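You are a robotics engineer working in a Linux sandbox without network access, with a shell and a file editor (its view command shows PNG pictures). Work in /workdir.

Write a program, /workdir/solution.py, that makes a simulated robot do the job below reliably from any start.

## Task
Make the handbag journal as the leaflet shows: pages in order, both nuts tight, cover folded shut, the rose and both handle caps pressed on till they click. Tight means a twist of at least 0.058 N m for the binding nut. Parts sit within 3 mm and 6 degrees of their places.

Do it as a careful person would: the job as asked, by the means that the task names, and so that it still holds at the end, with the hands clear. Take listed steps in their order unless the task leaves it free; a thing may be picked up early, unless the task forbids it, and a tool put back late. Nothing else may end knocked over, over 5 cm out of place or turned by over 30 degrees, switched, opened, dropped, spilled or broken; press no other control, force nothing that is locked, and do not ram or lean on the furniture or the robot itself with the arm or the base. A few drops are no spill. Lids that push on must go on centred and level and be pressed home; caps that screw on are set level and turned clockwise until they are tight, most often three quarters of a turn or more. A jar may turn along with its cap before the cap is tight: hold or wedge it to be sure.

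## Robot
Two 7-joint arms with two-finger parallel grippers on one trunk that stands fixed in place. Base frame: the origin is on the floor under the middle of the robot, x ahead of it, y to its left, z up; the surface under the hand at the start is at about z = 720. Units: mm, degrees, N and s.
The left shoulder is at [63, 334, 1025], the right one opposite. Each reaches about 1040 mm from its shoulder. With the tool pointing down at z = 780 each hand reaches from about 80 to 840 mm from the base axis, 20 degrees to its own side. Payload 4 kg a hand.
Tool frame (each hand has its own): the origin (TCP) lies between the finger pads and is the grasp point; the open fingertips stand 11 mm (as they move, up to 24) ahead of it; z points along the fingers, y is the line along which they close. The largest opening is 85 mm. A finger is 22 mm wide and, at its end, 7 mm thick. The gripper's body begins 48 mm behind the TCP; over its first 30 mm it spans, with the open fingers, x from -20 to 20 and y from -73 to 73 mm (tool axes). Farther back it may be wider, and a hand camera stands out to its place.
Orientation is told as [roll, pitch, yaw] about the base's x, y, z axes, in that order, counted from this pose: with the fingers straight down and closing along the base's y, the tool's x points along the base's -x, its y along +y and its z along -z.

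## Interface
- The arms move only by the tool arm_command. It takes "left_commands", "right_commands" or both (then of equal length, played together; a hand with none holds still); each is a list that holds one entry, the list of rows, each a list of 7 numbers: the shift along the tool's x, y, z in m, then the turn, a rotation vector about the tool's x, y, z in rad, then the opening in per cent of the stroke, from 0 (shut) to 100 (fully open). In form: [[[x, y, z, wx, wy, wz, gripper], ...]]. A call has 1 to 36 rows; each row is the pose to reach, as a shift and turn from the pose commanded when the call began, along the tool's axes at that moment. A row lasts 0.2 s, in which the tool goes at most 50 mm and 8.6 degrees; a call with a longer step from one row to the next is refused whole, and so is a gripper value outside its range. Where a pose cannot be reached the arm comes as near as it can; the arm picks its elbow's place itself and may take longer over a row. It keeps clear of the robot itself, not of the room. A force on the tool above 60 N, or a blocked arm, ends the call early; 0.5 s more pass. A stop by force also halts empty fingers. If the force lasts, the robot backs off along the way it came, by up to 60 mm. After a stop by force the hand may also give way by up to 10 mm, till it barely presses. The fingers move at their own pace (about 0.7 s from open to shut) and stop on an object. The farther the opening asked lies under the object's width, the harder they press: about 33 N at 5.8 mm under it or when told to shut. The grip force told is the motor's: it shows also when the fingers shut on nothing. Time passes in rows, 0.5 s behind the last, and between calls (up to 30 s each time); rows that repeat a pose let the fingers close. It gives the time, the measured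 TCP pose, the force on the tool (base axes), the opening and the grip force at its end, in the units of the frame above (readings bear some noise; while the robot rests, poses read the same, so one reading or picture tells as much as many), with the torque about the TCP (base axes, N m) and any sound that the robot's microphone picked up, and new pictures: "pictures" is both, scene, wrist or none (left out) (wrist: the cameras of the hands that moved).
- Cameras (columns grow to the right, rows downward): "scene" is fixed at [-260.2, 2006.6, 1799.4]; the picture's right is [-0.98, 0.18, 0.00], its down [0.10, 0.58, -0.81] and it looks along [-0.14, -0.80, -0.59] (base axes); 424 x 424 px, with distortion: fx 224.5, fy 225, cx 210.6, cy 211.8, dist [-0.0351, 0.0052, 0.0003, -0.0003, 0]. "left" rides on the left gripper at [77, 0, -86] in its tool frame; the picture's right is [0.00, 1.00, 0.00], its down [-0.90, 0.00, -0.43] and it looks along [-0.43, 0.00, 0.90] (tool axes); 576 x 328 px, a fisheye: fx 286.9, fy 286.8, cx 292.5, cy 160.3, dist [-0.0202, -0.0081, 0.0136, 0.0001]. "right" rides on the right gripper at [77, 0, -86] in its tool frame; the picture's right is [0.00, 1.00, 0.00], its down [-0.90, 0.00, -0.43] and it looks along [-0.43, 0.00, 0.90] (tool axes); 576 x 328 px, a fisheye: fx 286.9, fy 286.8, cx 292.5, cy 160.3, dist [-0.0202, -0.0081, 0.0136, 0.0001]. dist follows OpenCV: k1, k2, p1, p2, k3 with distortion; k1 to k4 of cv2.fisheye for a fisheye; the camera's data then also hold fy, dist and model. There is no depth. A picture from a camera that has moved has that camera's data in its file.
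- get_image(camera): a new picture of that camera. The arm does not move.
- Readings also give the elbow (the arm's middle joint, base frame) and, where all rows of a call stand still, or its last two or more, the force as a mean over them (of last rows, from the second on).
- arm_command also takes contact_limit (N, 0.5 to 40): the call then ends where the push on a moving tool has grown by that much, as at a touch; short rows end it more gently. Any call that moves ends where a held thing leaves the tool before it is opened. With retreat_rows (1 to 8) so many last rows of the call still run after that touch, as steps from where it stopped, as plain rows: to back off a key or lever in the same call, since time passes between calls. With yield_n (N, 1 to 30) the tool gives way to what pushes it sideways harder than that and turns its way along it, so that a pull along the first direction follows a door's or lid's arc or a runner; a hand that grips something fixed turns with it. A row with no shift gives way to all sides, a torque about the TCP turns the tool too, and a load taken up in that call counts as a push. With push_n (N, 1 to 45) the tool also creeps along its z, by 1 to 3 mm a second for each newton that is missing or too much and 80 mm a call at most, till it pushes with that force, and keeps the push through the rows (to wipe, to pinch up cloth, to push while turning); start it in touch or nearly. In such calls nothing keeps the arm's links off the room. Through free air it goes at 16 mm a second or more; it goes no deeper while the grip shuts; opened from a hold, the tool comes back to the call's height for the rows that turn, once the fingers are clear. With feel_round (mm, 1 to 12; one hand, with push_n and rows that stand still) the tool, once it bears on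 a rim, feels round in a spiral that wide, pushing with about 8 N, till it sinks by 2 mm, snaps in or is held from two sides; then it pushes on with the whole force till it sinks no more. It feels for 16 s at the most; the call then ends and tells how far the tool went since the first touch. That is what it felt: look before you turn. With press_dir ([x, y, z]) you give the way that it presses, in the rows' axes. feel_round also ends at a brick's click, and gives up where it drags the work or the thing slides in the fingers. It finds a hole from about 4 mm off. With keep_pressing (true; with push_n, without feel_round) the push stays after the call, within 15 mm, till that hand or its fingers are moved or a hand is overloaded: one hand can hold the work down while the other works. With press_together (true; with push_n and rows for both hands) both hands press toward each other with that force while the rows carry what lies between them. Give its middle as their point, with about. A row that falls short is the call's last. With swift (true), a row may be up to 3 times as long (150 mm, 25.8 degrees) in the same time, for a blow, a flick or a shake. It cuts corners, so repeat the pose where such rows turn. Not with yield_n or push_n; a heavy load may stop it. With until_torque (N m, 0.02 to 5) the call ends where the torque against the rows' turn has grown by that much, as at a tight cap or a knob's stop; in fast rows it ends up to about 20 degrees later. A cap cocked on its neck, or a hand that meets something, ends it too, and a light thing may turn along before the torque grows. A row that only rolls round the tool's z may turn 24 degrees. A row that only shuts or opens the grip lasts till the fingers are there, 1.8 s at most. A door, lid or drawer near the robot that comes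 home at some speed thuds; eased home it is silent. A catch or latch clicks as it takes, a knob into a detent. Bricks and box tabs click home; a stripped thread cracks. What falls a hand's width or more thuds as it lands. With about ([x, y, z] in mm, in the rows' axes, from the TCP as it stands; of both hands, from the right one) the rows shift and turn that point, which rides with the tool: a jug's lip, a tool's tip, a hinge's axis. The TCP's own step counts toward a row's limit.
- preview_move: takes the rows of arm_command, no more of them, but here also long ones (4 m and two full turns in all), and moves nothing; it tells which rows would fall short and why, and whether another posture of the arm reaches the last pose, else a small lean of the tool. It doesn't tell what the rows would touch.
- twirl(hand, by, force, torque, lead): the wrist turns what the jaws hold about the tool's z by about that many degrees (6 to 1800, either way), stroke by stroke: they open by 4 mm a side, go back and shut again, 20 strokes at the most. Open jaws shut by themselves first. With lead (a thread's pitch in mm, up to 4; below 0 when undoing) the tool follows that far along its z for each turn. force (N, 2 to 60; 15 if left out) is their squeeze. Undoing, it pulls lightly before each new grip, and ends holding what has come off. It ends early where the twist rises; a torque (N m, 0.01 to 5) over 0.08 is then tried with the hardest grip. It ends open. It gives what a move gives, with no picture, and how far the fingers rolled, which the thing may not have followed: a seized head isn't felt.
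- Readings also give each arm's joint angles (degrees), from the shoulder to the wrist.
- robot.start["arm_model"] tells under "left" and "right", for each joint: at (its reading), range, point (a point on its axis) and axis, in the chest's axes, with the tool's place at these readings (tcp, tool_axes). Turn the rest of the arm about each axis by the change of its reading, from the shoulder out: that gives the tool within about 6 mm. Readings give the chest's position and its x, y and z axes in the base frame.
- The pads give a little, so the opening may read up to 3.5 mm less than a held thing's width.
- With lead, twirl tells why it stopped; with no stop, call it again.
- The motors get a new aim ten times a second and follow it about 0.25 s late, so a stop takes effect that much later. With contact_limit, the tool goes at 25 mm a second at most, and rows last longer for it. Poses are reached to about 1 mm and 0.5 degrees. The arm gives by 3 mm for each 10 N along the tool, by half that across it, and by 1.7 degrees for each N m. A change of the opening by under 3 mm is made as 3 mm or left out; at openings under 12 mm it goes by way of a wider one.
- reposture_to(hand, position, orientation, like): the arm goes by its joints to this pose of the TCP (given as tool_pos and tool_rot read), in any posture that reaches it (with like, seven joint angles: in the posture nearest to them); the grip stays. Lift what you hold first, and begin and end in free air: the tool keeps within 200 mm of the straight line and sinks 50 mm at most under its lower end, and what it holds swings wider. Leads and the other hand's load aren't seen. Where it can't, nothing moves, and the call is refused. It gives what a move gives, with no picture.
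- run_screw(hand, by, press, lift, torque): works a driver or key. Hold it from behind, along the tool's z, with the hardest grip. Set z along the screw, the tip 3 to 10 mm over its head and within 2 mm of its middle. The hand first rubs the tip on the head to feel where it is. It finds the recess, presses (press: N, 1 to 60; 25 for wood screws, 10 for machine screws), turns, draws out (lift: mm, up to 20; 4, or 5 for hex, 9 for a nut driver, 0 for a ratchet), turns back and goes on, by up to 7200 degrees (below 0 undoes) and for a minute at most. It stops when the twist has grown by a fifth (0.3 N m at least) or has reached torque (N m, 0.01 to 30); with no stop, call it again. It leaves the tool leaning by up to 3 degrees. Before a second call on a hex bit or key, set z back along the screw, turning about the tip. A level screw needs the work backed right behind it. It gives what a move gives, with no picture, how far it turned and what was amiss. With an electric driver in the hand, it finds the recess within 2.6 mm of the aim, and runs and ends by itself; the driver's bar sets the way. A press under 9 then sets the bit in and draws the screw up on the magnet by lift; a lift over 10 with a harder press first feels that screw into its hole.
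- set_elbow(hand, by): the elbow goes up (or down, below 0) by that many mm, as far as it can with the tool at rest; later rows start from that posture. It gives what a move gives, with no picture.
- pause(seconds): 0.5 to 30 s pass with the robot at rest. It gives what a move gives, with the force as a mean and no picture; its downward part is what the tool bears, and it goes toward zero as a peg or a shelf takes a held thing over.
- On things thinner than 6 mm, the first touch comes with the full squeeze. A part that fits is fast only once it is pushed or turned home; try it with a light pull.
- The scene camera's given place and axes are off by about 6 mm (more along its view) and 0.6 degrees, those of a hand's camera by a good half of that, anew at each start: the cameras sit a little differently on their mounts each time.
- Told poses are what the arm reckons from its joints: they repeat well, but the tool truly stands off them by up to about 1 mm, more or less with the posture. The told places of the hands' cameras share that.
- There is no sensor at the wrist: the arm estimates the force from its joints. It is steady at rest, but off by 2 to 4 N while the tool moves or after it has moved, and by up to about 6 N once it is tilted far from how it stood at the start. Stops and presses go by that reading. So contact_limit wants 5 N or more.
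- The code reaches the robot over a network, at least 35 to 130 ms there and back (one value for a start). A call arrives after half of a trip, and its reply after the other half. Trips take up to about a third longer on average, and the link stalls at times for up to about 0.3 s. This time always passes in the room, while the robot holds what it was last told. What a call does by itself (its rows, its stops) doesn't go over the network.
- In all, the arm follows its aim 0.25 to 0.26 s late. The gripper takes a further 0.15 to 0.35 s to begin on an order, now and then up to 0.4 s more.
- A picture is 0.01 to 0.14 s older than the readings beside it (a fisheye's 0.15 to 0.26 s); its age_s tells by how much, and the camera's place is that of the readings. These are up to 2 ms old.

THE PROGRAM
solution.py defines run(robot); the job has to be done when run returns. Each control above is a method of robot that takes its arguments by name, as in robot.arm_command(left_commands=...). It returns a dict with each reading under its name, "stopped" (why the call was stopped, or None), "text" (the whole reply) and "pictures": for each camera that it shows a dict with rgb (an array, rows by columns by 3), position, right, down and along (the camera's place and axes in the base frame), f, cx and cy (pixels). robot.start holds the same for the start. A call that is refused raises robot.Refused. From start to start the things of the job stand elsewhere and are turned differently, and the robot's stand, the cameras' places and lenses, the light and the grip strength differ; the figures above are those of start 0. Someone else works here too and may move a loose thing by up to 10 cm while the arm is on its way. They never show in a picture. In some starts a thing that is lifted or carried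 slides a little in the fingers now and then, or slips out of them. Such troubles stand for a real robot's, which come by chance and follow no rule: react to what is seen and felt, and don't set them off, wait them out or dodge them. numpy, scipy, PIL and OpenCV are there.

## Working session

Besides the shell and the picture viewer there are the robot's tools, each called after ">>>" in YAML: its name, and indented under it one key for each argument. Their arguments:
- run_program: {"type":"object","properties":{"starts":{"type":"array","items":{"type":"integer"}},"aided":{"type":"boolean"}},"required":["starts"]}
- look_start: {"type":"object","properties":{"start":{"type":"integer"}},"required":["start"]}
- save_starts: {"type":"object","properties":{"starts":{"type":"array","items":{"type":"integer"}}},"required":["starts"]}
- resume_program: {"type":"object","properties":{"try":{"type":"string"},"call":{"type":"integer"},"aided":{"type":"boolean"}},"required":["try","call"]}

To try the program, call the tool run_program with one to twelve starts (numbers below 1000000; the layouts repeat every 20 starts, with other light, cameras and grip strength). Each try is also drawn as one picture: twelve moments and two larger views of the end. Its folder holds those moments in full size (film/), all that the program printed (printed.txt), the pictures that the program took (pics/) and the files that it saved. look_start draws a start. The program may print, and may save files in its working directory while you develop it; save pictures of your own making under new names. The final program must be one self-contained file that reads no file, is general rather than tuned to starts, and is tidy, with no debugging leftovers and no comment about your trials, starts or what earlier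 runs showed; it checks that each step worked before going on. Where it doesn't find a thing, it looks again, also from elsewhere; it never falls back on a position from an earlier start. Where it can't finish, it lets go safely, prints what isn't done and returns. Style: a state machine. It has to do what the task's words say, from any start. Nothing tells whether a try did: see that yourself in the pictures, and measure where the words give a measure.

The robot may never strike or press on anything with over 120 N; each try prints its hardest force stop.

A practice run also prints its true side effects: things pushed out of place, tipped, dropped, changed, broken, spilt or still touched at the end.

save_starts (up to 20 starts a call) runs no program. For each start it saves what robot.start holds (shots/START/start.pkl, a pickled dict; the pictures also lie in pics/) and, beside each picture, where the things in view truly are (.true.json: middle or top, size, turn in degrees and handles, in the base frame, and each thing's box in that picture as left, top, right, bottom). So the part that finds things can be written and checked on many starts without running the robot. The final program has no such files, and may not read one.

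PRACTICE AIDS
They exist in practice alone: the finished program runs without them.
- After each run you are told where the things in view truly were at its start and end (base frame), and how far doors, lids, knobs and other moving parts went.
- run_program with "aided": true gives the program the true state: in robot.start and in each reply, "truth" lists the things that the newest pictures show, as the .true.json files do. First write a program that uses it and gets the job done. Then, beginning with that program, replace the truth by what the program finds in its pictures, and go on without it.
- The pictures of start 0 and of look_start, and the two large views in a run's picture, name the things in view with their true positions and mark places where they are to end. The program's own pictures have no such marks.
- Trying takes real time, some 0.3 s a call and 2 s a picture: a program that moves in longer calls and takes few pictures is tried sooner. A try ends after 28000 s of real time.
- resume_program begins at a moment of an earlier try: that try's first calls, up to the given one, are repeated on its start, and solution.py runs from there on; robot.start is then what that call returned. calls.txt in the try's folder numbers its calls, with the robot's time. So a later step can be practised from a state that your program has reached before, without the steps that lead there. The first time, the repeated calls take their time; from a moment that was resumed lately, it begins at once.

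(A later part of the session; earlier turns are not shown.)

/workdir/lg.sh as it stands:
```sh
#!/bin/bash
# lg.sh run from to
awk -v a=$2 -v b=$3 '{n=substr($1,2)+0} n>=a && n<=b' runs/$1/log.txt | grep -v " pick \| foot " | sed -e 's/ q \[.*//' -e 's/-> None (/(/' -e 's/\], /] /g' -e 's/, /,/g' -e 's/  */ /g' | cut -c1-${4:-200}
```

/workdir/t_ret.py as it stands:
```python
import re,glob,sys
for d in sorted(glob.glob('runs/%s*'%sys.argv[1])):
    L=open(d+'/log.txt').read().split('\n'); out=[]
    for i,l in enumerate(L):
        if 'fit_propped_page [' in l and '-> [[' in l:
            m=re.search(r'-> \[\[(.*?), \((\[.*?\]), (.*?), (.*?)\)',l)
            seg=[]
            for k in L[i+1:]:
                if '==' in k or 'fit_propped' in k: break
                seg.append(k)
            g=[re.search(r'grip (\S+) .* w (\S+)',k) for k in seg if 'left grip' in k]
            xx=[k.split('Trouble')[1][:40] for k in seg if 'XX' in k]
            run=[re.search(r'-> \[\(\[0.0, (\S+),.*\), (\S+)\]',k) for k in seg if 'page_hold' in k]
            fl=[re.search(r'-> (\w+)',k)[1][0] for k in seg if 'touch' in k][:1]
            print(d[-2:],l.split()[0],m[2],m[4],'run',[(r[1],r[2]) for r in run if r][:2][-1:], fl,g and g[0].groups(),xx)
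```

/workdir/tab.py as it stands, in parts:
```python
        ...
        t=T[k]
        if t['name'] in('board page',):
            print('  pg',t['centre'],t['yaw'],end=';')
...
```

>>> run_program:
  starts: [4,5,6,8,9,12]
  aided: true

```text
start 4: the program ran to its end; ended at 838 s after 330 calls; force stops 0; side effects: none; picture: runs/041_start4/film.png
truly, at the start (base frame, mm): journal cover middle [554.0, 60.0, 753.0], turned -91.0 degrees; board page middle [389.0, 83.0, 735.0], turned -91.0 degrees; board page middle [387.0, -102.0, 735.0], turned -91.0 degrees; board page middle [392.0, 268.0, 735.0], turned -91.0 degrees; board page middle [388.0, -10.0, 735.0], turned -91.0 degrees; board page middle [390.0, 175.0, 735.0], turned -91.0 degrees; bead handle middle [561.0, -229.0, 736.0], turned -151.0 degrees; binding nut middle [425.0, 364.0, 730.0], turned 59.0 degrees; binding nut middle [577.0, 252.0, 730.0], turned 157.0 degrees; rose button middle [387.0, 410.0, 732.0], turned 40.0 degrees; handle cap middle [415.0, -282.0, 732.0], turned 89.0 degrees; handle cap middle [372.0, -302.0, 732.0], turned 54.0 degrees; journal cover flap middle [552.0, -47.0, 735.0], turned to -0.0 degrees (shut 90.0, open 0.0); journal cover top strip middle [553.0, -5.0, 735.0], turned to -0.0 degrees (shut 90.0, open 0.0); page rest middle [389.0, 79.0, 730.0], turned -91.0 degrees; project board middle [484.0, 82.0, 723.0], turned -91.0 degrees
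truly, at the end (base frame, mm): journal cover middle [554.0, 58.0, 753.0], turned -92.0 degrees; board page middle [555.0, 79.0, 746.0], turned -91.0 degrees; board page middle [554.0, 79.0, 749.0], turned -92.0 degrees; bead handle middle [561.0, -229.0, 736.0], turned -151.0 degrees; binding nut middle [425.0, 364.0, 730.0], turned 59.0 degrees; binding nut middle [577.0, 252.0, 730.0], turned 157.0 degrees; rose button middle [387.0, 410.0, 732.0], turned 40.0 degrees; handle cap middle [415.0, -282.0, 732.0], turned 89.0 degrees; handle cap middle [372.0, -302.0, 732.0], turned 54.0 degrees; handle rest middle [530.0, -235.0, 730.0], turned -91.0 degrees; journal cover front panel middle [557.0, 181.0, 735.0], turned to -0.0 degrees (shut 90.0, open 0.0)
truly, parts that move: journal cover flap turns from 90 (shut) to 0 (open) degrees: -0 at the start, -1.3 to -0 on the way, -1.1 at the end; journal cover top strip turns from 90 (shut) to 0 (open) degrees: -0 at the start, -0 to 0.5 on the way, 0.5 at the end; journal cover front panel turns from 90 (shut) to 0 (open) degrees: -0 at the start, -0 to -0 on the way, -0 at the end; journal cover spine turns from 90 (shut) to 0 (open) degrees: 0 at the start, 0 to 0.1 on the way, 0.1 at the end
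SURVEY@0 SEAT_COVE@2 CALIBRATE@3 SEAT_COVE@32 CALIBRATE@33 STACK_PAG@33 Trouble while stacking the pages: dropped on purpose
STACK_PAG@48 Trouble while stacking the pages: the fingers did not close on the part
STACK_PAG@59 Trouble while stacking the pages: the fingers did not close on the part
STACK_PAG@71 Trouble while stacking the pages: the fingers did not close on the part
STACK_PAG@83 STACK_PAG@106 Trouble while stacking the pages: dropped on purpose
STACK_PAG@120 STACK_PAG@141 Trouble while stacking the pages: dropped on purpose
STACK_PAG@156 Trouble while stacking the pages: the green page was not found
STACK_PAG@168 STACK_PAG@170 STACK_PAG@187 Trouble while stacking the pages: dropped on purpose
STACK_PAG@201 Trouble while stacking the pages: the fingers met something before they were round the part
STACK_PAG@214 Trouble while stacking the pages: the fingers did not close on the part
STACK_PAG@227 Trouble while stacking the pages: the fingers did not close on the part
STACK_PAG@243 Trouble while stacking the pages: the fingers did not close on the part
STACK_PAG@256 Trouble while stacking the pages: the fingers did not close on the part
STACK_PAG@269 Trouble while stacking the pages: the fingers did not close on the part
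STACK_PAG@280 Trouble while stacking the pages: the fingers did not close on the part
STACK_PAG@291 STACK_PAG@326 The journal is finished.
end 330 837.7 real 1233

start 5: the program ran to its end; ended at 753 s after 337 calls; force stops 0; side effects: hj page3 is still touched; picture: runs/041_start5/film.png
truly, at the start (base frame, mm): journal cover middle [595.0, 59.0, 753.0], turned -90.0 degrees; board page middle [430.0, 80.0, 735.0], turned -90.0 degrees; board page middle [430.0, -105.0, 735.0], turned -90.0 degrees; board page middle [430.0, 265.0, 735.0], turned -90.0 degrees; board page middle [430.0, -13.0, 735.0], turned -90.0 degrees; board page middle [430.0, 172.0, 735.0], turned -90.0 degrees; bead handle middle [584.0, -284.0, 732.0], turned -47.0 degrees; binding nut middle [450.0, 314.0, 730.0], turned -73.0 degrees; binding nut middle [602.0, 394.0, 730.0], turned 108.0 degrees; rose button middle [535.0, 270.0, 732.0], turned -22.0 degrees; handle cap middle [569.0, -145.0, 732.0], turned -36.0 degrees; handle cap middle [369.0, -259.0, 732.0], turned 87.0 degrees; journal cover flap middle [595.0, -48.0, 735.0], turned to -0.0 degrees (shut 90.0, open 0.0); journal cover top strip middle [595.0, -6.0, 735.0], turned to -0.0 degrees (shut 90.0, open 0.0); handle rest middle [575.0, -236.0, 730.0], turned -90.0 degrees; pressing block middle [595.0, 76.0, 730.0], turned -90.0 degrees
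truly, at the end (base frame, mm): journal cover middle [597.0, 58.0, 753.0], turned -90.0 degrees; board page middle [596.0, 78.0, 737.0], turned -90.0 degrees; board page middle [596.0, 78.0, 739.0], turned -89.0 degrees; board page middle [597.0, 79.0, 742.0], turned -90.0 degrees; board page middle [597.0, 79.0, 745.0], turned -90.0 degrees; board page middle [540.0, 107.0, 750.0], turned -84.0 degrees; bead handle middle [584.0, -284.0, 732.0], turned -47.0 degrees; binding nut middle [602.0, 394.0, 730.0], turned 108.0 degrees; rose button middle [535.0, 270.0, 732.0], turned -22.0 degrees; handle cap middle [569.0, -145.0, 732.0], turned -36.0 degrees; handle cap middle [369.0, -259.0, 732.0], turned 87.0 degrees; journal cover spine middle [596.0, 122.0, 735.0], turned to 0.1 degrees (shut 90.0, open 0.0); pressing block middle [595.0, 75.0, 730.0], turned -90.0 degrees; project board middle [525.0, 80.0, 723.0], turned -90.0 degrees; journal cover front panel middle [596.0, 181.0, 735.0], turned to 0.0 degrees (shut 90.0, open 0.0); journal cover top strip middle [597.0, -7.0, 735.0], turned to 0.2 degrees (shut 90.0, open 0.0)
truly, parts that move: journal cover flap turns from 90 (shut) to 0 (open) degrees: -0 at the start, -0 to -0 on the way, -0 at the end; journal cover top strip turns from 90 (shut) to 0 (open) degrees: -0 at the start, -0 to 0.2 on the way, 0.2 at the end; journal cover front panel turns from 90 (shut) to 0 (open) degrees: -0 at the start, -0 to -0 on the way, 0 at the end; journal cover spine turns from 90 (shut) to 0 (open) degrees: 0 at the start, 0 to 0.1 on the way, 0.1 at the end
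SURVEY@0 SEAT_COVE@2 CALIBRATE@3 SEAT_COVE@32 CALIBRATE@33 STACK_PAG@33 Trouble while stacking the pages: dropped on purpose
STACK_PAG@48 STACK_PAG@70 Trouble while stacking the pages: dropped on purpose
STACK_PAG@84 STACK_PAG@116 Trouble while stacking the pages: dropped on purpose
STACK_PAG@131 STACK_PAG@165 Trouble while stacking the pages: dropped on purpose
STACK_PAG@180 Trouble while stacking the pages: the fingers did not close on the part
STACK_PAG@191 STACK_PAG@224 Trouble while stacking the pages: dropped on purpose
STACK_PAG@238 Trouble while stacking the pages: the fingers met something before they were round the part
STACK_PAG@249 Trouble while stacking the pages: the fingers did not close on the part
STACK_PAG@261 Trouble while stacking the pages: the fingers did not close on the part
STACK_PAG@273 Trouble while stacking the pages: the fingers met something before they were round the part
STACK_PAG@284 Trouble while stacking the pages: the fingers did not close on the part
STACK_PAG@296 Trouble while stacking the pages: the fingers did not close on the part
STACK_PAG@309 Trouble while stacking the pages: the fingers met something before they were round the part
STACK_PAG@323 Trouble while stacking the pages: the fingers met something before they were round the part
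end 337 753.2 real 1176
QUIT

start 6: the program ran to its end; ended at 549 s after 288 calls; force stops 0; side effects: none; picture: runs/041_start6/film.png
truly, at the start (base frame, mm): journal cover middle [512.0, 49.0, 753.0], turned -90.0 degrees; board page middle [347.0, 70.0, 735.0], turned -90.0 degrees; board page middle [347.0, -115.0, 735.0], turned -90.0 degrees; board page middle [347.0, 255.0, 735.0], turned -90.0 degrees; board page middle [347.0, -22.0, 735.0], turned -90.0 degrees; board page middle [347.0, 163.0, 735.0], turned -90.0 degrees; bead handle middle [492.0, -233.0, 738.0], turned -90.0 degrees; binding nut middle [339.0, 335.0, 730.0], turned 73.0 degrees; binding nut middle [590.0, 316.0, 730.0], turned -96.0 degrees; rose button middle [308.0, 392.0, 732.0], turned 0.0 degrees; handle cap middle [263.0, -363.0, 726.0], turned -38.0 degrees; handle cap middle [294.0, -292.0, 732.0], turned 83.0 degrees; journal cover flap middle [512.0, -58.0, 735.0], turned to -0.0 degrees (shut 90.0, open 0.0); journal cover top strip middle [512.0, -16.0, 735.0], turned to -0.0 degrees (shut 90.0, open 0.0); journal cover front panel middle [512.0, 172.0, 735.0], turned to -0.0 degrees (shut 90.0, open 0.0); handle rest middle [492.0, -246.0, 730.0], turned -90.0 degrees
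truly, at the end (base frame, mm): journal cover middle [513.0, 47.0, 753.0], turned -90.0 degrees; board page middle [513.0, 68.0, 749.0], turned -90.0 degrees; bead handle middle [492.0, -233.0, 738.0], turned -90.0 degrees; binding nut middle [339.0, 335.0, 730.0], turned 73.0 degrees; binding nut middle [590.0, 316.0, 730.0], turned -96.0 degrees; rose button middle [308.0, 392.0, 732.0], turned 0.0 degrees; handle cap middle [263.0, -363.0, 726.0], turned -38.0 degrees; handle cap middle [294.0, -292.0, 732.0], turned 83.0 degrees; handle rest middle [492.0, -246.0, 730.0], turned -90.0 degrees; journal cover front panel middle [512.0, 170.0, 735.0], turned to -0.0 degrees (shut 90.0, open 0.0)
truly, parts that move: journal cover flap turns from 90 (shut) to 0 (open) degrees: -0 at the start, -0 to -0 on the way, -0 at the end; journal cover top strip turns from 90 (shut) to 0 (open) degrees: -0 at the start, -0 to 0.3 on the way, 0.3 at the end; journal cover front panel turns from 90 (shut) to 0 (open) degrees: -0 at the start, -0 to -0 on the way, -0 at the end; journal cover spine turns from 90 (shut) to 0 (open) degrees: 0 at the start, 0 to 0.1 on the way, 0 at the end
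SURVEY@0 SEAT_COVE@2 CALIBRATE@3 SEAT_COVE@32 CALIBRATE@33 STACK_PAG@33 Trouble while stacking the pages: dropped on purpose
STACK_PAG@52 Trouble while stacking the pages: the fingers did not close on the part
STACK_PAG@63 STACK_PAG@99 Trouble while stacking the pages: dropped on purpose
STACK_PAG@113 STACK_PAG@144 Trouble while stacking the pages: dropped on purpose
STACK_PAG@159 STACK_PAG@192 Trouble while stacking the pages: dropped on purpose
STACK_PAG@206 STACK_PAG@238 Trouble while stacking the pages: dropped on purpose
STACK_PAG@252 STACK_PAG@284 The journal is finished.
end 288 548.5 real 728

start 8: the program ran to its end; ended at 513 s after 233 calls; force stops 0; side effects: none; picture: runs/041_start8/film.png
truly, at the start (base frame, mm): journal cover middle [546.0, -7.0, 753.0], turned -91.0 degrees; board page middle [381.0, 16.0, 735.0], turned -91.0 degrees; board page middle [379.0, -169.0, 735.0], turned -91.0 degrees; board page middle [384.0, 201.0, 735.0], turned -91.0 degrees; board page middle [380.0, -76.0, 735.0], turned -91.0 degrees; board page middle [382.0, 109.0, 735.0], turned -91.0 degrees; bead handle middle [584.0, -339.0, 734.0], turned 88.0 degrees; binding nut middle [464.0, 348.0, 730.0], turned 134.0 degrees; binding nut middle [576.0, 340.0, 730.0], turned 16.0 degrees; rose button middle [509.0, 351.0, 732.0], turned 39.0 degrees; handle cap middle [374.0, -295.0, 732.0], turned 97.0 degrees; handle cap middle [391.0, -348.0, 732.0], turned 165.0 degrees; journal cover flap middle [544.0, -114.0, 735.0], turned to -0.0 degrees (shut 90.0, open 0.0); handle rest middle [522.0, -302.0, 730.0], turned -91.0 degrees; journal cover front panel middle [548.0, 116.0, 735.0], turned to -0.0 degrees (shut 90.0, open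 0.0); journal cover top strip middle [545.0, -72.0, 735.0], turned to -0.0 degrees (shut 90.0, open 0.0)
truly, at the end (base frame, mm): journal cover middle [546.0, -7.0, 753.0], turned -91.0 degrees; board page middle [546.0, 14.0, 746.0], turned -92.0 degrees; board page middle [546.0, 14.0, 749.0], turned -91.0 degrees; bead handle middle [584.0, -339.0, 734.0], turned 88.0 degrees; binding nut middle [464.0, 348.0, 730.0], turned 134.0 degrees; rose button middle [509.0, 351.0, 732.0], turned 39.0 degrees; handle cap middle [374.0, -295.0, 732.0], turned 97.0 degrees; handle cap middle [391.0, -348.0, 732.0], turned 165.0 degrees; handle rest middle [522.0, -302.0, 730.0], turned -91.0 degrees
truly, parts that move: journal cover flap turns from 90 (shut) to 0 (open) degrees: -0 at the start, -0 to -0 on the way, -0 at the end; journal cover front panel turns from 90 (shut) to 0 (open) degrees: -0 at the start, -0 to -0 on the way, -0 at the end; journal cover top strip turns from 90 (shut) to 0 (open) degrees: -0 at the start, -0 to 0.1 on the way, 0.1 at the end; journal cover spine turns from 90 (shut) to 0 (open) degrees: 0 at the start, 0 to 0.1 on the way, 0.1 at the end
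SURVEY@0 SEAT_COVE@2 CALIBRATE@3 SEAT_COVE@32 CALIBRATE@33 STACK_PAG@33 Trouble while stacking the pages: dropped on purpose
STACK_PAG@48 STACK_PAG@70 Trouble while stacking the pages: dropped on purpose
STACK_PAG@85 STACK_PAG@116 Trouble while stacking the pages: dropped on purpose
STACK_PAG@130 Trouble while stacking the pages: the fingers did not close on the part
STACK_PAG@144 Trouble while stacking the pages: the fingers did not close on the part
STACK_PAG@160 STACK_PAG@183 Trouble while stacking the pages: dropped on purpose
STACK_PAG@198 Trouble while stacking the pages: the cream page was not found
STACK_PAG@210 STACK_PAG@212 STACK_PAG@229 The journal is finished.
end 233 512.7 real 639

start 9: the program ran to its end; ended at 615 s after 310 calls; force stops 0; side effects: none; picture: runs/041_start9/film.png
truly, at the start (base frame, mm): journal cover middle [604.0, 58.0, 753.0], turned -90.0 degrees; board page middle [439.0, 80.0, 735.0], turned -90.0 degrees; board page middle [438.0, -105.0, 735.0], turned -90.0 degrees; board page middle [441.0, 265.0, 735.0], turned -90.0 degrees; board page middle [439.0, -12.0, 735.0], turned -90.0 degrees; board page middle [440.0, 173.0, 735.0], turned -90.0 degrees; bead handle middle [654.0, -300.0, 729.0], turned 153.0 degrees; binding nut middle [382.0, 380.0, 730.0], turned 115.0 degrees; binding nut middle [657.0, 403.0, 730.0], turned -100.0 degrees; rose button middle [567.0, 434.0, 732.0], turned -138.0 degrees; handle cap middle [350.0, -234.0, 726.0], turned 125.0 degrees; handle cap middle [480.0, -292.0, 732.0], turned -50.0 degrees; journal cover flap middle [603.0, -49.0, 735.0], turned to -0.0 degrees (shut 90.0, open 0.0); journal cover top strip middle [604.0, -7.0, 735.0], turned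 to -0.0 degrees (shut 90.0, open 0.0); handle rest middle [582.0, -237.0, 730.0], turned -90.0 degrees; journal cover front panel middle [605.0, 181.0, 735.0], turned to -0.0 degrees (shut 90.0, open 0.0)
truly, at the end (base frame, mm): journal cover middle [604.0, 59.0, 753.0], turned -90.0 degrees; board page middle [605.0, 80.0, 746.0], turned -90.0 degrees; board page middle [604.0, 79.0, 749.0], turned -90.0 degrees; bead handle middle [654.0, -300.0, 729.0], turned 153.0 degrees; binding nut middle [383.0, 379.0, 730.0], turned 115.0 degrees; rose button middle [567.0, 434.0, 732.0], turned -138.0 degrees; handle cap middle [350.0, -234.0, 726.0], turned 125.0 degrees; handle cap middle [480.0, -292.0, 732.0], turned -50.0 degrees; handle rest middle [582.0, -237.0, 730.0], turned -90.0 degrees; journal cover front panel middle [604.0, 182.0, 735.0], turned to 0.0 degrees (shut 90.0, open 0.0)
truly, parts that move: journal cover flap turns from 90 (shut) to 0 (open) degrees: -0 at the start, -0 to -0 on the way, 0 at the end; journal cover top strip turns from 90 (shut) to 0 (open) degrees: -0 at the start, -0 to 0.7 on the way, 0 at the end; journal cover front panel turns from 90 (shut) to 0 (open) degrees: -0 at the start, -0.1 to -0 on the way, 0 at the end; journal cover spine turns from 90 (shut) to 0 (open) degrees: 0 at the start, 0 to 0.1 on the way, 0 at the end
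SURVEY@0 SEAT_COVE@2 CALIBRATE@3 SEAT_COVE@32 CALIBRATE@33 STACK_PAG@33 Trouble while stacking the pages: dropped on purpose
STACK_PAG@49 Trouble while stacking the pages: the fingers did not close on the part
STACK_PAG@60 Trouble while stacking the pages: the fingers did not close on the part
STACK_PAG@72 STACK_PAG@108 Trouble while stacking the pages: dropped on purpose
STACK_PAG@122 STACK_PAG@154 Trouble while stacking the pages: dropped on purpose
STACK_PAG@168 STACK_PAG@190 Trouble while stacking the pages: dropped on purpose
STACK_PAG@205 Trouble while stacking the pages: the fingers did not close on the part
STACK_PAG@216 Trouble while stacking the pages: the fingers did not close on the part
STACK_PAG@228 STACK_PAG@260 Trouble while stacking the pages: dropped on purpose
STACK_PAG@274 STACK_PAG@306 The journal is finished.
end 310 615.4 real 838

start 12: the program ran to its end; ended at 594 s after 304 calls; force stops 0; side effects: none; picture: runs/041_start12/film.png
truly, at the start (base frame, mm): journal cover middle [549.0, 59.0, 753.0], turned -90.0 degrees; board page middle [384.0, 80.0, 735.0], turned -90.0 degrees; board page middle [384.0, -105.0, 735.0], turned -90.0 degrees; board page middle [384.0, 265.0, 735.0], turned -90.0 degrees; board page middle [384.0, -13.0, 735.0], turned -90.0 degrees; board page middle [384.0, 172.0, 735.0], turned -90.0 degrees; bead handle middle [558.0, -201.0, 736.0], turned -133.0 degrees; binding nut middle [486.0, 293.0, 730.0], turned 105.0 degrees; binding nut middle [537.0, 264.0, 730.0], turned -71.0 degrees; rose button middle [355.0, 370.0, 732.0], turned -109.0 degrees; handle cap middle [364.0, -304.0, 732.0], turned -136.0 degrees; handle cap middle [434.0, -154.0, 732.0], turned 49.0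 degrees; journal cover flap middle [549.0, -48.0, 735.0], turned to -0.0 degrees (shut 90.0, open 0.0); handle rest middle [529.0, -236.0, 730.0], turned -90.0 degrees; journal cover front panel middle [549.0, 182.0, 735.0], turned to -0.0 degrees (shut 90.0, open 0.0); journal cover top strip middle [549.0, -6.0, 735.0], turned to -0.0 degrees (shut 90.0, open 0.0)
truly, at the end (base frame, mm): journal cover middle [549.0, 61.0, 753.0], turned -90.0 degrees; board page middle [549.0, 82.0, 749.0], turned -89.0 degrees; bead handle middle [558.0, -201.0, 736.0], turned -133.0 degrees; binding nut middle [486.0, 293.0, 730.0], turned 105.0 degrees; binding nut middle [537.0, 264.0, 730.0], turned -71.0 degrees; rose button middle [355.0, 370.0, 732.0], turned -109.0 degrees; handle cap middle [364.0, -304.0, 732.0], turned -136.0 degrees; handle cap middle [434.0, -154.0, 732.0], turned 49.0 degrees; handle rest middle [529.0, -236.0, 730.0], turned -90.0 degrees; journal cover front panel middle [549.0, 184.0, 735.0], turned to 0.0 degrees (shut 90.0, open 0.0)
truly, parts that move: journal cover flap turns from 90 (shut) to 0 (open) degrees: -0 at the start, -0 to -0 on the way, -0 at the end; journal cover front panel turns from 90 (shut) to 0 (open) degrees: -0 at the start, -0 to -0 on the way, 0 at the end; journal cover top strip turns from 90 (shut) to 0 (open) degrees: -0 at the start, -0 to 0.9 on the way, 0.8 at the end; journal cover spine turns from 90 (shut) to 0 (open) degrees: 0 at the start, 0 to 0.1 on the way, 0.1 at the end
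SURVEY@0 SEAT_COVE@2 CALIBRATE@3 SEAT_COVE@32 CALIBRATE@33 STACK_PAG@33 Trouble while stacking the pages: dropped on purpose
STACK_PAG@51 Trouble while stacking the pages: the fingers did not close on the part
STACK_PAG@62 Trouble while stacking the pages: the fingers did not close on the part
STACK_PAG@74 STACK_PAG@111 Trouble while stacking the pages: dropped on purpose
STACK_PAG@126 STACK_PAG@158 Trouble while stacking the pages: the left arm stopped: stopped in row 3 (left hand): the held thing left the tool; the commanded pose is now the measured one
STACK_PAG@174 STACK_PAG@208 Trouble while stacking the pages: dropped on purpose
STACK_PAG@222 STACK_PAG@254 Trouble while stacking the pages: dropped on purpose
STACK_PAG@269 STACK_PAG@300 The journal is finished.
end 304 594.3 real 774
```

```bash
cd /workdir; cp -r src src_ctx13a; python3 t_ret.py 041 | grep -v "\[\]$" | cut -c1-150; grep -h " pick " runs/041*/log.txt | sed -e 's/.* w //' -e 's/ F.*//' | awk '{print $3}' | sort -n | sed -n '1,4p;$p'; ./lg.sh 041_start5 238 300 230| grep "TRUTH\|touch" | sed -e "s/'board page',//g" | cut -c1-190 | head -12
```

```text
12 [54 [522.0, 73.8, 749.9] 24.3 run [('-10.0', '0.0')] ['F'] ('49.27', '46.6') [' the fingers did not close on the part']
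12 [66 [521.9, 72.0, 750.0] 24.8 run [('26.0', '2.14')] ['F'] ('49.27', '49.6') [' the fingers did not close on the part']
t4 [51 [499.7, 78.2, 750.3] 26.2 run [('17.0', '0.0')] ['F'] ('49.27', '47.2') [' the fingers did not close on the part']
t4 [63 [499.9, 76.2, 749.4] 22.4 run [('26.0', '0.0')] ['F'] ('49.27', '47.2') [' the fingers did not close on the part']
t4 [75 [500.1, 74.1, 749.3] 23.7 run [('35.0', '0.0')] ['F'] ('49.27', '46.8') [' the fingers did not close on the part']
t4 [207 [503.2, 108.9, 751.0] 21.2 run [('17.0', '0.0')] ['T'] ('73.2', '73.2') [' the fingers met something before they w']
t4 [218 [502.8, 109.0, 752.2] 21.4 run [('26.0', '0.0')] ['T'] ('49.27', '46.1') [' the fingers did not close on the part']
t4 [234 [502.6, 108.8, 752.3] 23.9 run [('35.0', '0.0')] ['T'] ('49.27', '48.9') [' the fingers did not close on the part']
t4 [247 [502.7, 108.1, 752.3] 23.8 run [('48.0', '0.0')] ['T'] ('49.27', '44.0') [' the fingers did not close on the part']
t4 [260 [503.9, 110.2, 752.4] 20.9 run [('10.0', '0.0')] ['T'] ('49.67', '50.4') [' the fingers did not close on the part']
t4 [273 [503.8, 110.4, 752.2] 21.8 run [('-10.0', '0.0')] ['T'] ('49.42', '50.0') [' the fingers did not close on the part']
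t4 [284 [505.1, 109.7, 748.7] 17.0 run [('-26.0', '0.0')] ['F'] ('51.11', '51.7') [' the fingers did not close on the part']
t5 [183 [600.9, 74.5, 753.7] 17.2 run [('-48.0', '0.0')] ['F'] ('49.27', '49.2') [' the fingers did not close on the part']
t5 [241 [540.4, 109.0, 745.1] 15.8 run [('17.0', '0.0')] ['T'] ('74.8', '74.8') [' the fingers met something before they w']
t5 [253 [541.1, 109.1, 743.7] 13.3 run [('26.0', '0.0')] ['T'] ('51.11', '52.0') [' the fingers did not close on the part']
t5 [265 [541.2, 107.9, 743.8] 13.2 run [('35.0', '0.0')] ['T'] ('51.11', '51.6') [' the fingers did not close on the part']
t5 [277 [541.7, 108.0, 746.6] 19.4 run [('10.0', '0.0')] ['T'] ('73.6', '73.6') [' the fingers met something before they w']
t5 [288 [541.1, 107.1, 743.5] 13.2 run [('48.0', '0.0')] ['F'] ('51.1', '51.6') [' the fingers did not close on the part']
t5 [300 [541.6, 106.8, 743.6] 13.2 run [('-10.0', '0.0')] ['T'] ('51.11', '51.6') [' the fingers did not close on the part']
t5 [316 [541.9, 107.7, 747.4] 19.5 run [('-17.0', '0.0')] ['T'] ('73.6', '73.6') [' the fingers met something before they w']
t5 [330 [541.8, 107.0, 744.5] 17.3 run [('-26.0', '0.0')] ['T'] [] [' the fingers met something before they w']
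t6 [55 [517.4, 63.3, 749.5] 25.7 run [('-48.0', '2.01')] ['F'] ('49.27', '48.0') [' the fingers did not close on the part']
t8 [136 [492.3, 72.3, 738.8] 1.6 run [('40.0', '0.0')] ['F'] ('52.0', '53.6') [' the fingers did not close on the part']
t8 [151 [492.3, 72.2, 739.2] 1.2 run [('-40.0', '0.0')] ['T'] ('52.0', '52.4') [' the fingers did not close on the part']
t9 [52 [605.0, 73.6, 750.4] 27.4 run [('-17.0', '0.0')] ['F'] ('49.27', '47.2') [' the fingers did not close on the part']
t9 [64 [605.2, 71.6, 749.5] 25.0 run [('17.0', '1.26')] ['F'] ('49.27', '49.1') [' the fingers did not close on the part']
t9 [208 [601.4, 73.2, 753.8] 15.7 run [('48.0', '1.34')] ['F'] ('49.27', '49.7') [' the fingers did not close on the part']
t9 [220 [601.7, 71.8, 753.1] 15.8 run [('17.0', '1.33')] ['F'] ('49.27', '49.7') [' the fingers did not close on the part']
3.4
3.8
4.7
5.0
36.4
[239 468s] TRUTH [([596.0,78.0,737.0] -90,0),([596.0,79.0,740.0] -89,0),([597.0,79.0,743.0] -90,0),([596.0,79.0,746.0] -90,0),([539.0,109.0,750.0] -85,24)]
[247 493s] left touch ([521.5,105.7,793.4] 10.0,166.5) ([521.5,105.7,748.6] 10.0,166.5) -> True ([522.9,103.2,758.7] 9.8,166.2) w 68.8 g 0.2 F [-1.5,0.9,2.6]
[251 499s] TRUTH [([596.0,78.0,737.0] -90,0),([596.0,79.0,740.0] -89,0),([597.0,79.0,743.0] -89,0),([597.0,79.0,746.0] -89,0),([539.0,109.0,750.0] -85,24)]
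[257 521s] left touch ([513.1,104.2,787.5] 9.9,166.9) ([513.1,104.2,748.1] 9.9,166.9) -> True ([512.9,103.9,750.7] 9.7,166.8) w 68.8 g 1.7 F [-1.7,-0.3,4.6]
[263 529s] TRUTH [([596.0,78.0,737.0] -90,0),([596.0,79.0,740.0] -89,0),([597.0,79.0,743.0] -89,0),([597.0,79.0,746.0] -89,0),([539.0,108.0,750.0] -85,24)]
[269 551s] left touch ([504.5,101.4,785.4] 10.1,167.0) ([504.5,101.4,746.2] 10.1,167.0) -> True ([505.1,101.3,748.8] 9.9,166.8) w 68.8 g 1.5 F [-1.0,0.8,4.4]
[275 558s] TRUTH [([596.0,78.0,737.0] -90,0),([596.0,79.0,740.0] -89,0),([597.0,79.0,743.0] -89,0),([597.0,79.0,746.0] -89,0),([539.0,108.0,750.0] -85,24)]
[282 583s] left touch ([530.9,106.6,791.6] 9.4,172.4) ([530.9,106.6,750.2] 9.4,172.4) -> True ([531.1,105.5,760.6] 9.3,172.2) w 67.6 g 0.4 F [-0.2,1.4,2.9]
[286 588s] TRUTH [([596.0,78.0,737.0] -90,0),([596.0,79.0,740.0] -89,0),([597.0,79.0,743.0] -89,0),([597.0,79.0,746.0] -89,0),([539.0,108.0,750.0] -85,24)]
[292 610s] left touch ([492.0,98.2,782.1] 10.2,167.0) ([492.0,98.2,743.0] 10.2,167.0) -> False ([492.5,98.5,744.2] 10.1,167.0) w 68.4 g 0.0 F [-1.3,1.6,3.3]
[298 617s] TRUTH [([596.0,78.0,737.0] -90,0),([596.0,79.0,740.0] -89,0),([597.0,79.0,743.0] -89,0),([597.0,79.0,746.0] -89,0),([540.0,108.0,750.0] -84,25)]
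```

```bash
cd /workdir; grep -h "left grip 52.0 " runs/041*/log.txt | sed -e 's/.* w //' -e 's/ F.*//' | awk '$1>52.6{print $3}' | sort -n | tr '\n' ' '; echo; echo; grep -h "left grip 4[0-9]\.[0-9]* \|left grip 5[01]\.[0-9]* " runs/041*/log.txt | sed -e 's/.*grip //' -e 's/ -> .* w / /' -e 's/ F.*//' | awk '{printf "%.1f:%s ", $2-$1, $4}' | tr ' ' '\n' | sort -n | tr '\n' ' '; ./lg.sh 041_start8 136 143 200 | grep -v "locate\|fit_edges"
```

```text
2.9 3.4 3.8 4.7 5.0 16.4 16.4 16.5 16.6 16.6 16.8 16.9 17.0 17.1 17.1 17.1 17.3 17.3 17.3 17.4 17.4 17.5 17.5 17.5 17.6 17.6 17.6 17.6 17.7 17.7 17.7 17.7 17.7 17.7 17.7 17.9 18.0 18.0 18.1 18.3 18.3 18.4 18.6 20.0 20.1 21.1 21.1 21.4 25.3 28.3 31.6 32.3 33.1 34.3 34.4 36.4 

-5.3:14.9 -3.2:2.1 -2.7:1.4 -2.5:6.7 -2.1:6.6 -2.1:7.2 -2.1:7.4 -1.3:7.8 -0.4:21.1 -0.2:0.1 -0.1:0.0 0.3:0.0 0.4:0.2 0.4:1.1 0.5:0.9 0.5:1.0 0.5:1.4 0.6:0.4 0.6:2.2 0.7:1.2 0.9:1.9 1.2:3.3 2.5:18.5 2.6:17.0 2.6:17.3 2.6:19.7 2.6:9.5 2.7:17.1 2.7:17.2 2.9:18.0 3.0:10.6 3.0:17.1 3.0:17.5 3.0:17.9 3.0:18.6 3.1:16.9 3.1:18.2 3.1:20.4 3.1:20.8 3.6:16.9 4.6:18.9 [136 275s] fit_propped_page ['V133','V136'] ([492.1,72.1,739.0] 88.8,1.3) -> [[3.03,([492.3,72.3,738.8] 88.7,1.6),[80.82,133.79,95.36]]]
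[136 275s] page_hold ([492.3,72.3,738.8] 88.7,1.6) ([546.0,13.9,743.9] 89.2,0.0) -> [([0.0,40.0,15.0] -90.0,180.0),0.0]
[136 275s] page_hold ([492.3,72.3,738.8] 88.7,1.6) ([546.0,13.9,743.9] 89.2,0.0) -> [([0.0,40.0,15.0] -90.0,180.0),0.0]
[138 279s] fit_page V138 ([492.3,72.3,738.8] 88.7,1.6) -> ([492.6,72.2,739.0] 88.8,1.3)
[140 283s] left touch ([452.6,73.0,763.0] -1.2,180.0) ([452.6,73.0,751.2] -1.2,180.0) -> False ([452.8,73.3,750.6] -1.2,179.7) w 66.5 g 0.0 F [1.1,0.6,0.9]
[142 285s] left grip 52.0 ([452.8,73.0,754.0] -1.2,179.7) w 53.6 g 2.9 F [1.3,0.7,0.3]
[142 285s] XX Trouble the fingers did not close on the part
[143 286s] left grip 59.6 ([452.8,73.0,754.1] -1.2,179.7) w 60.0 g 0.1 F [1.3,0.6,0.4]
```

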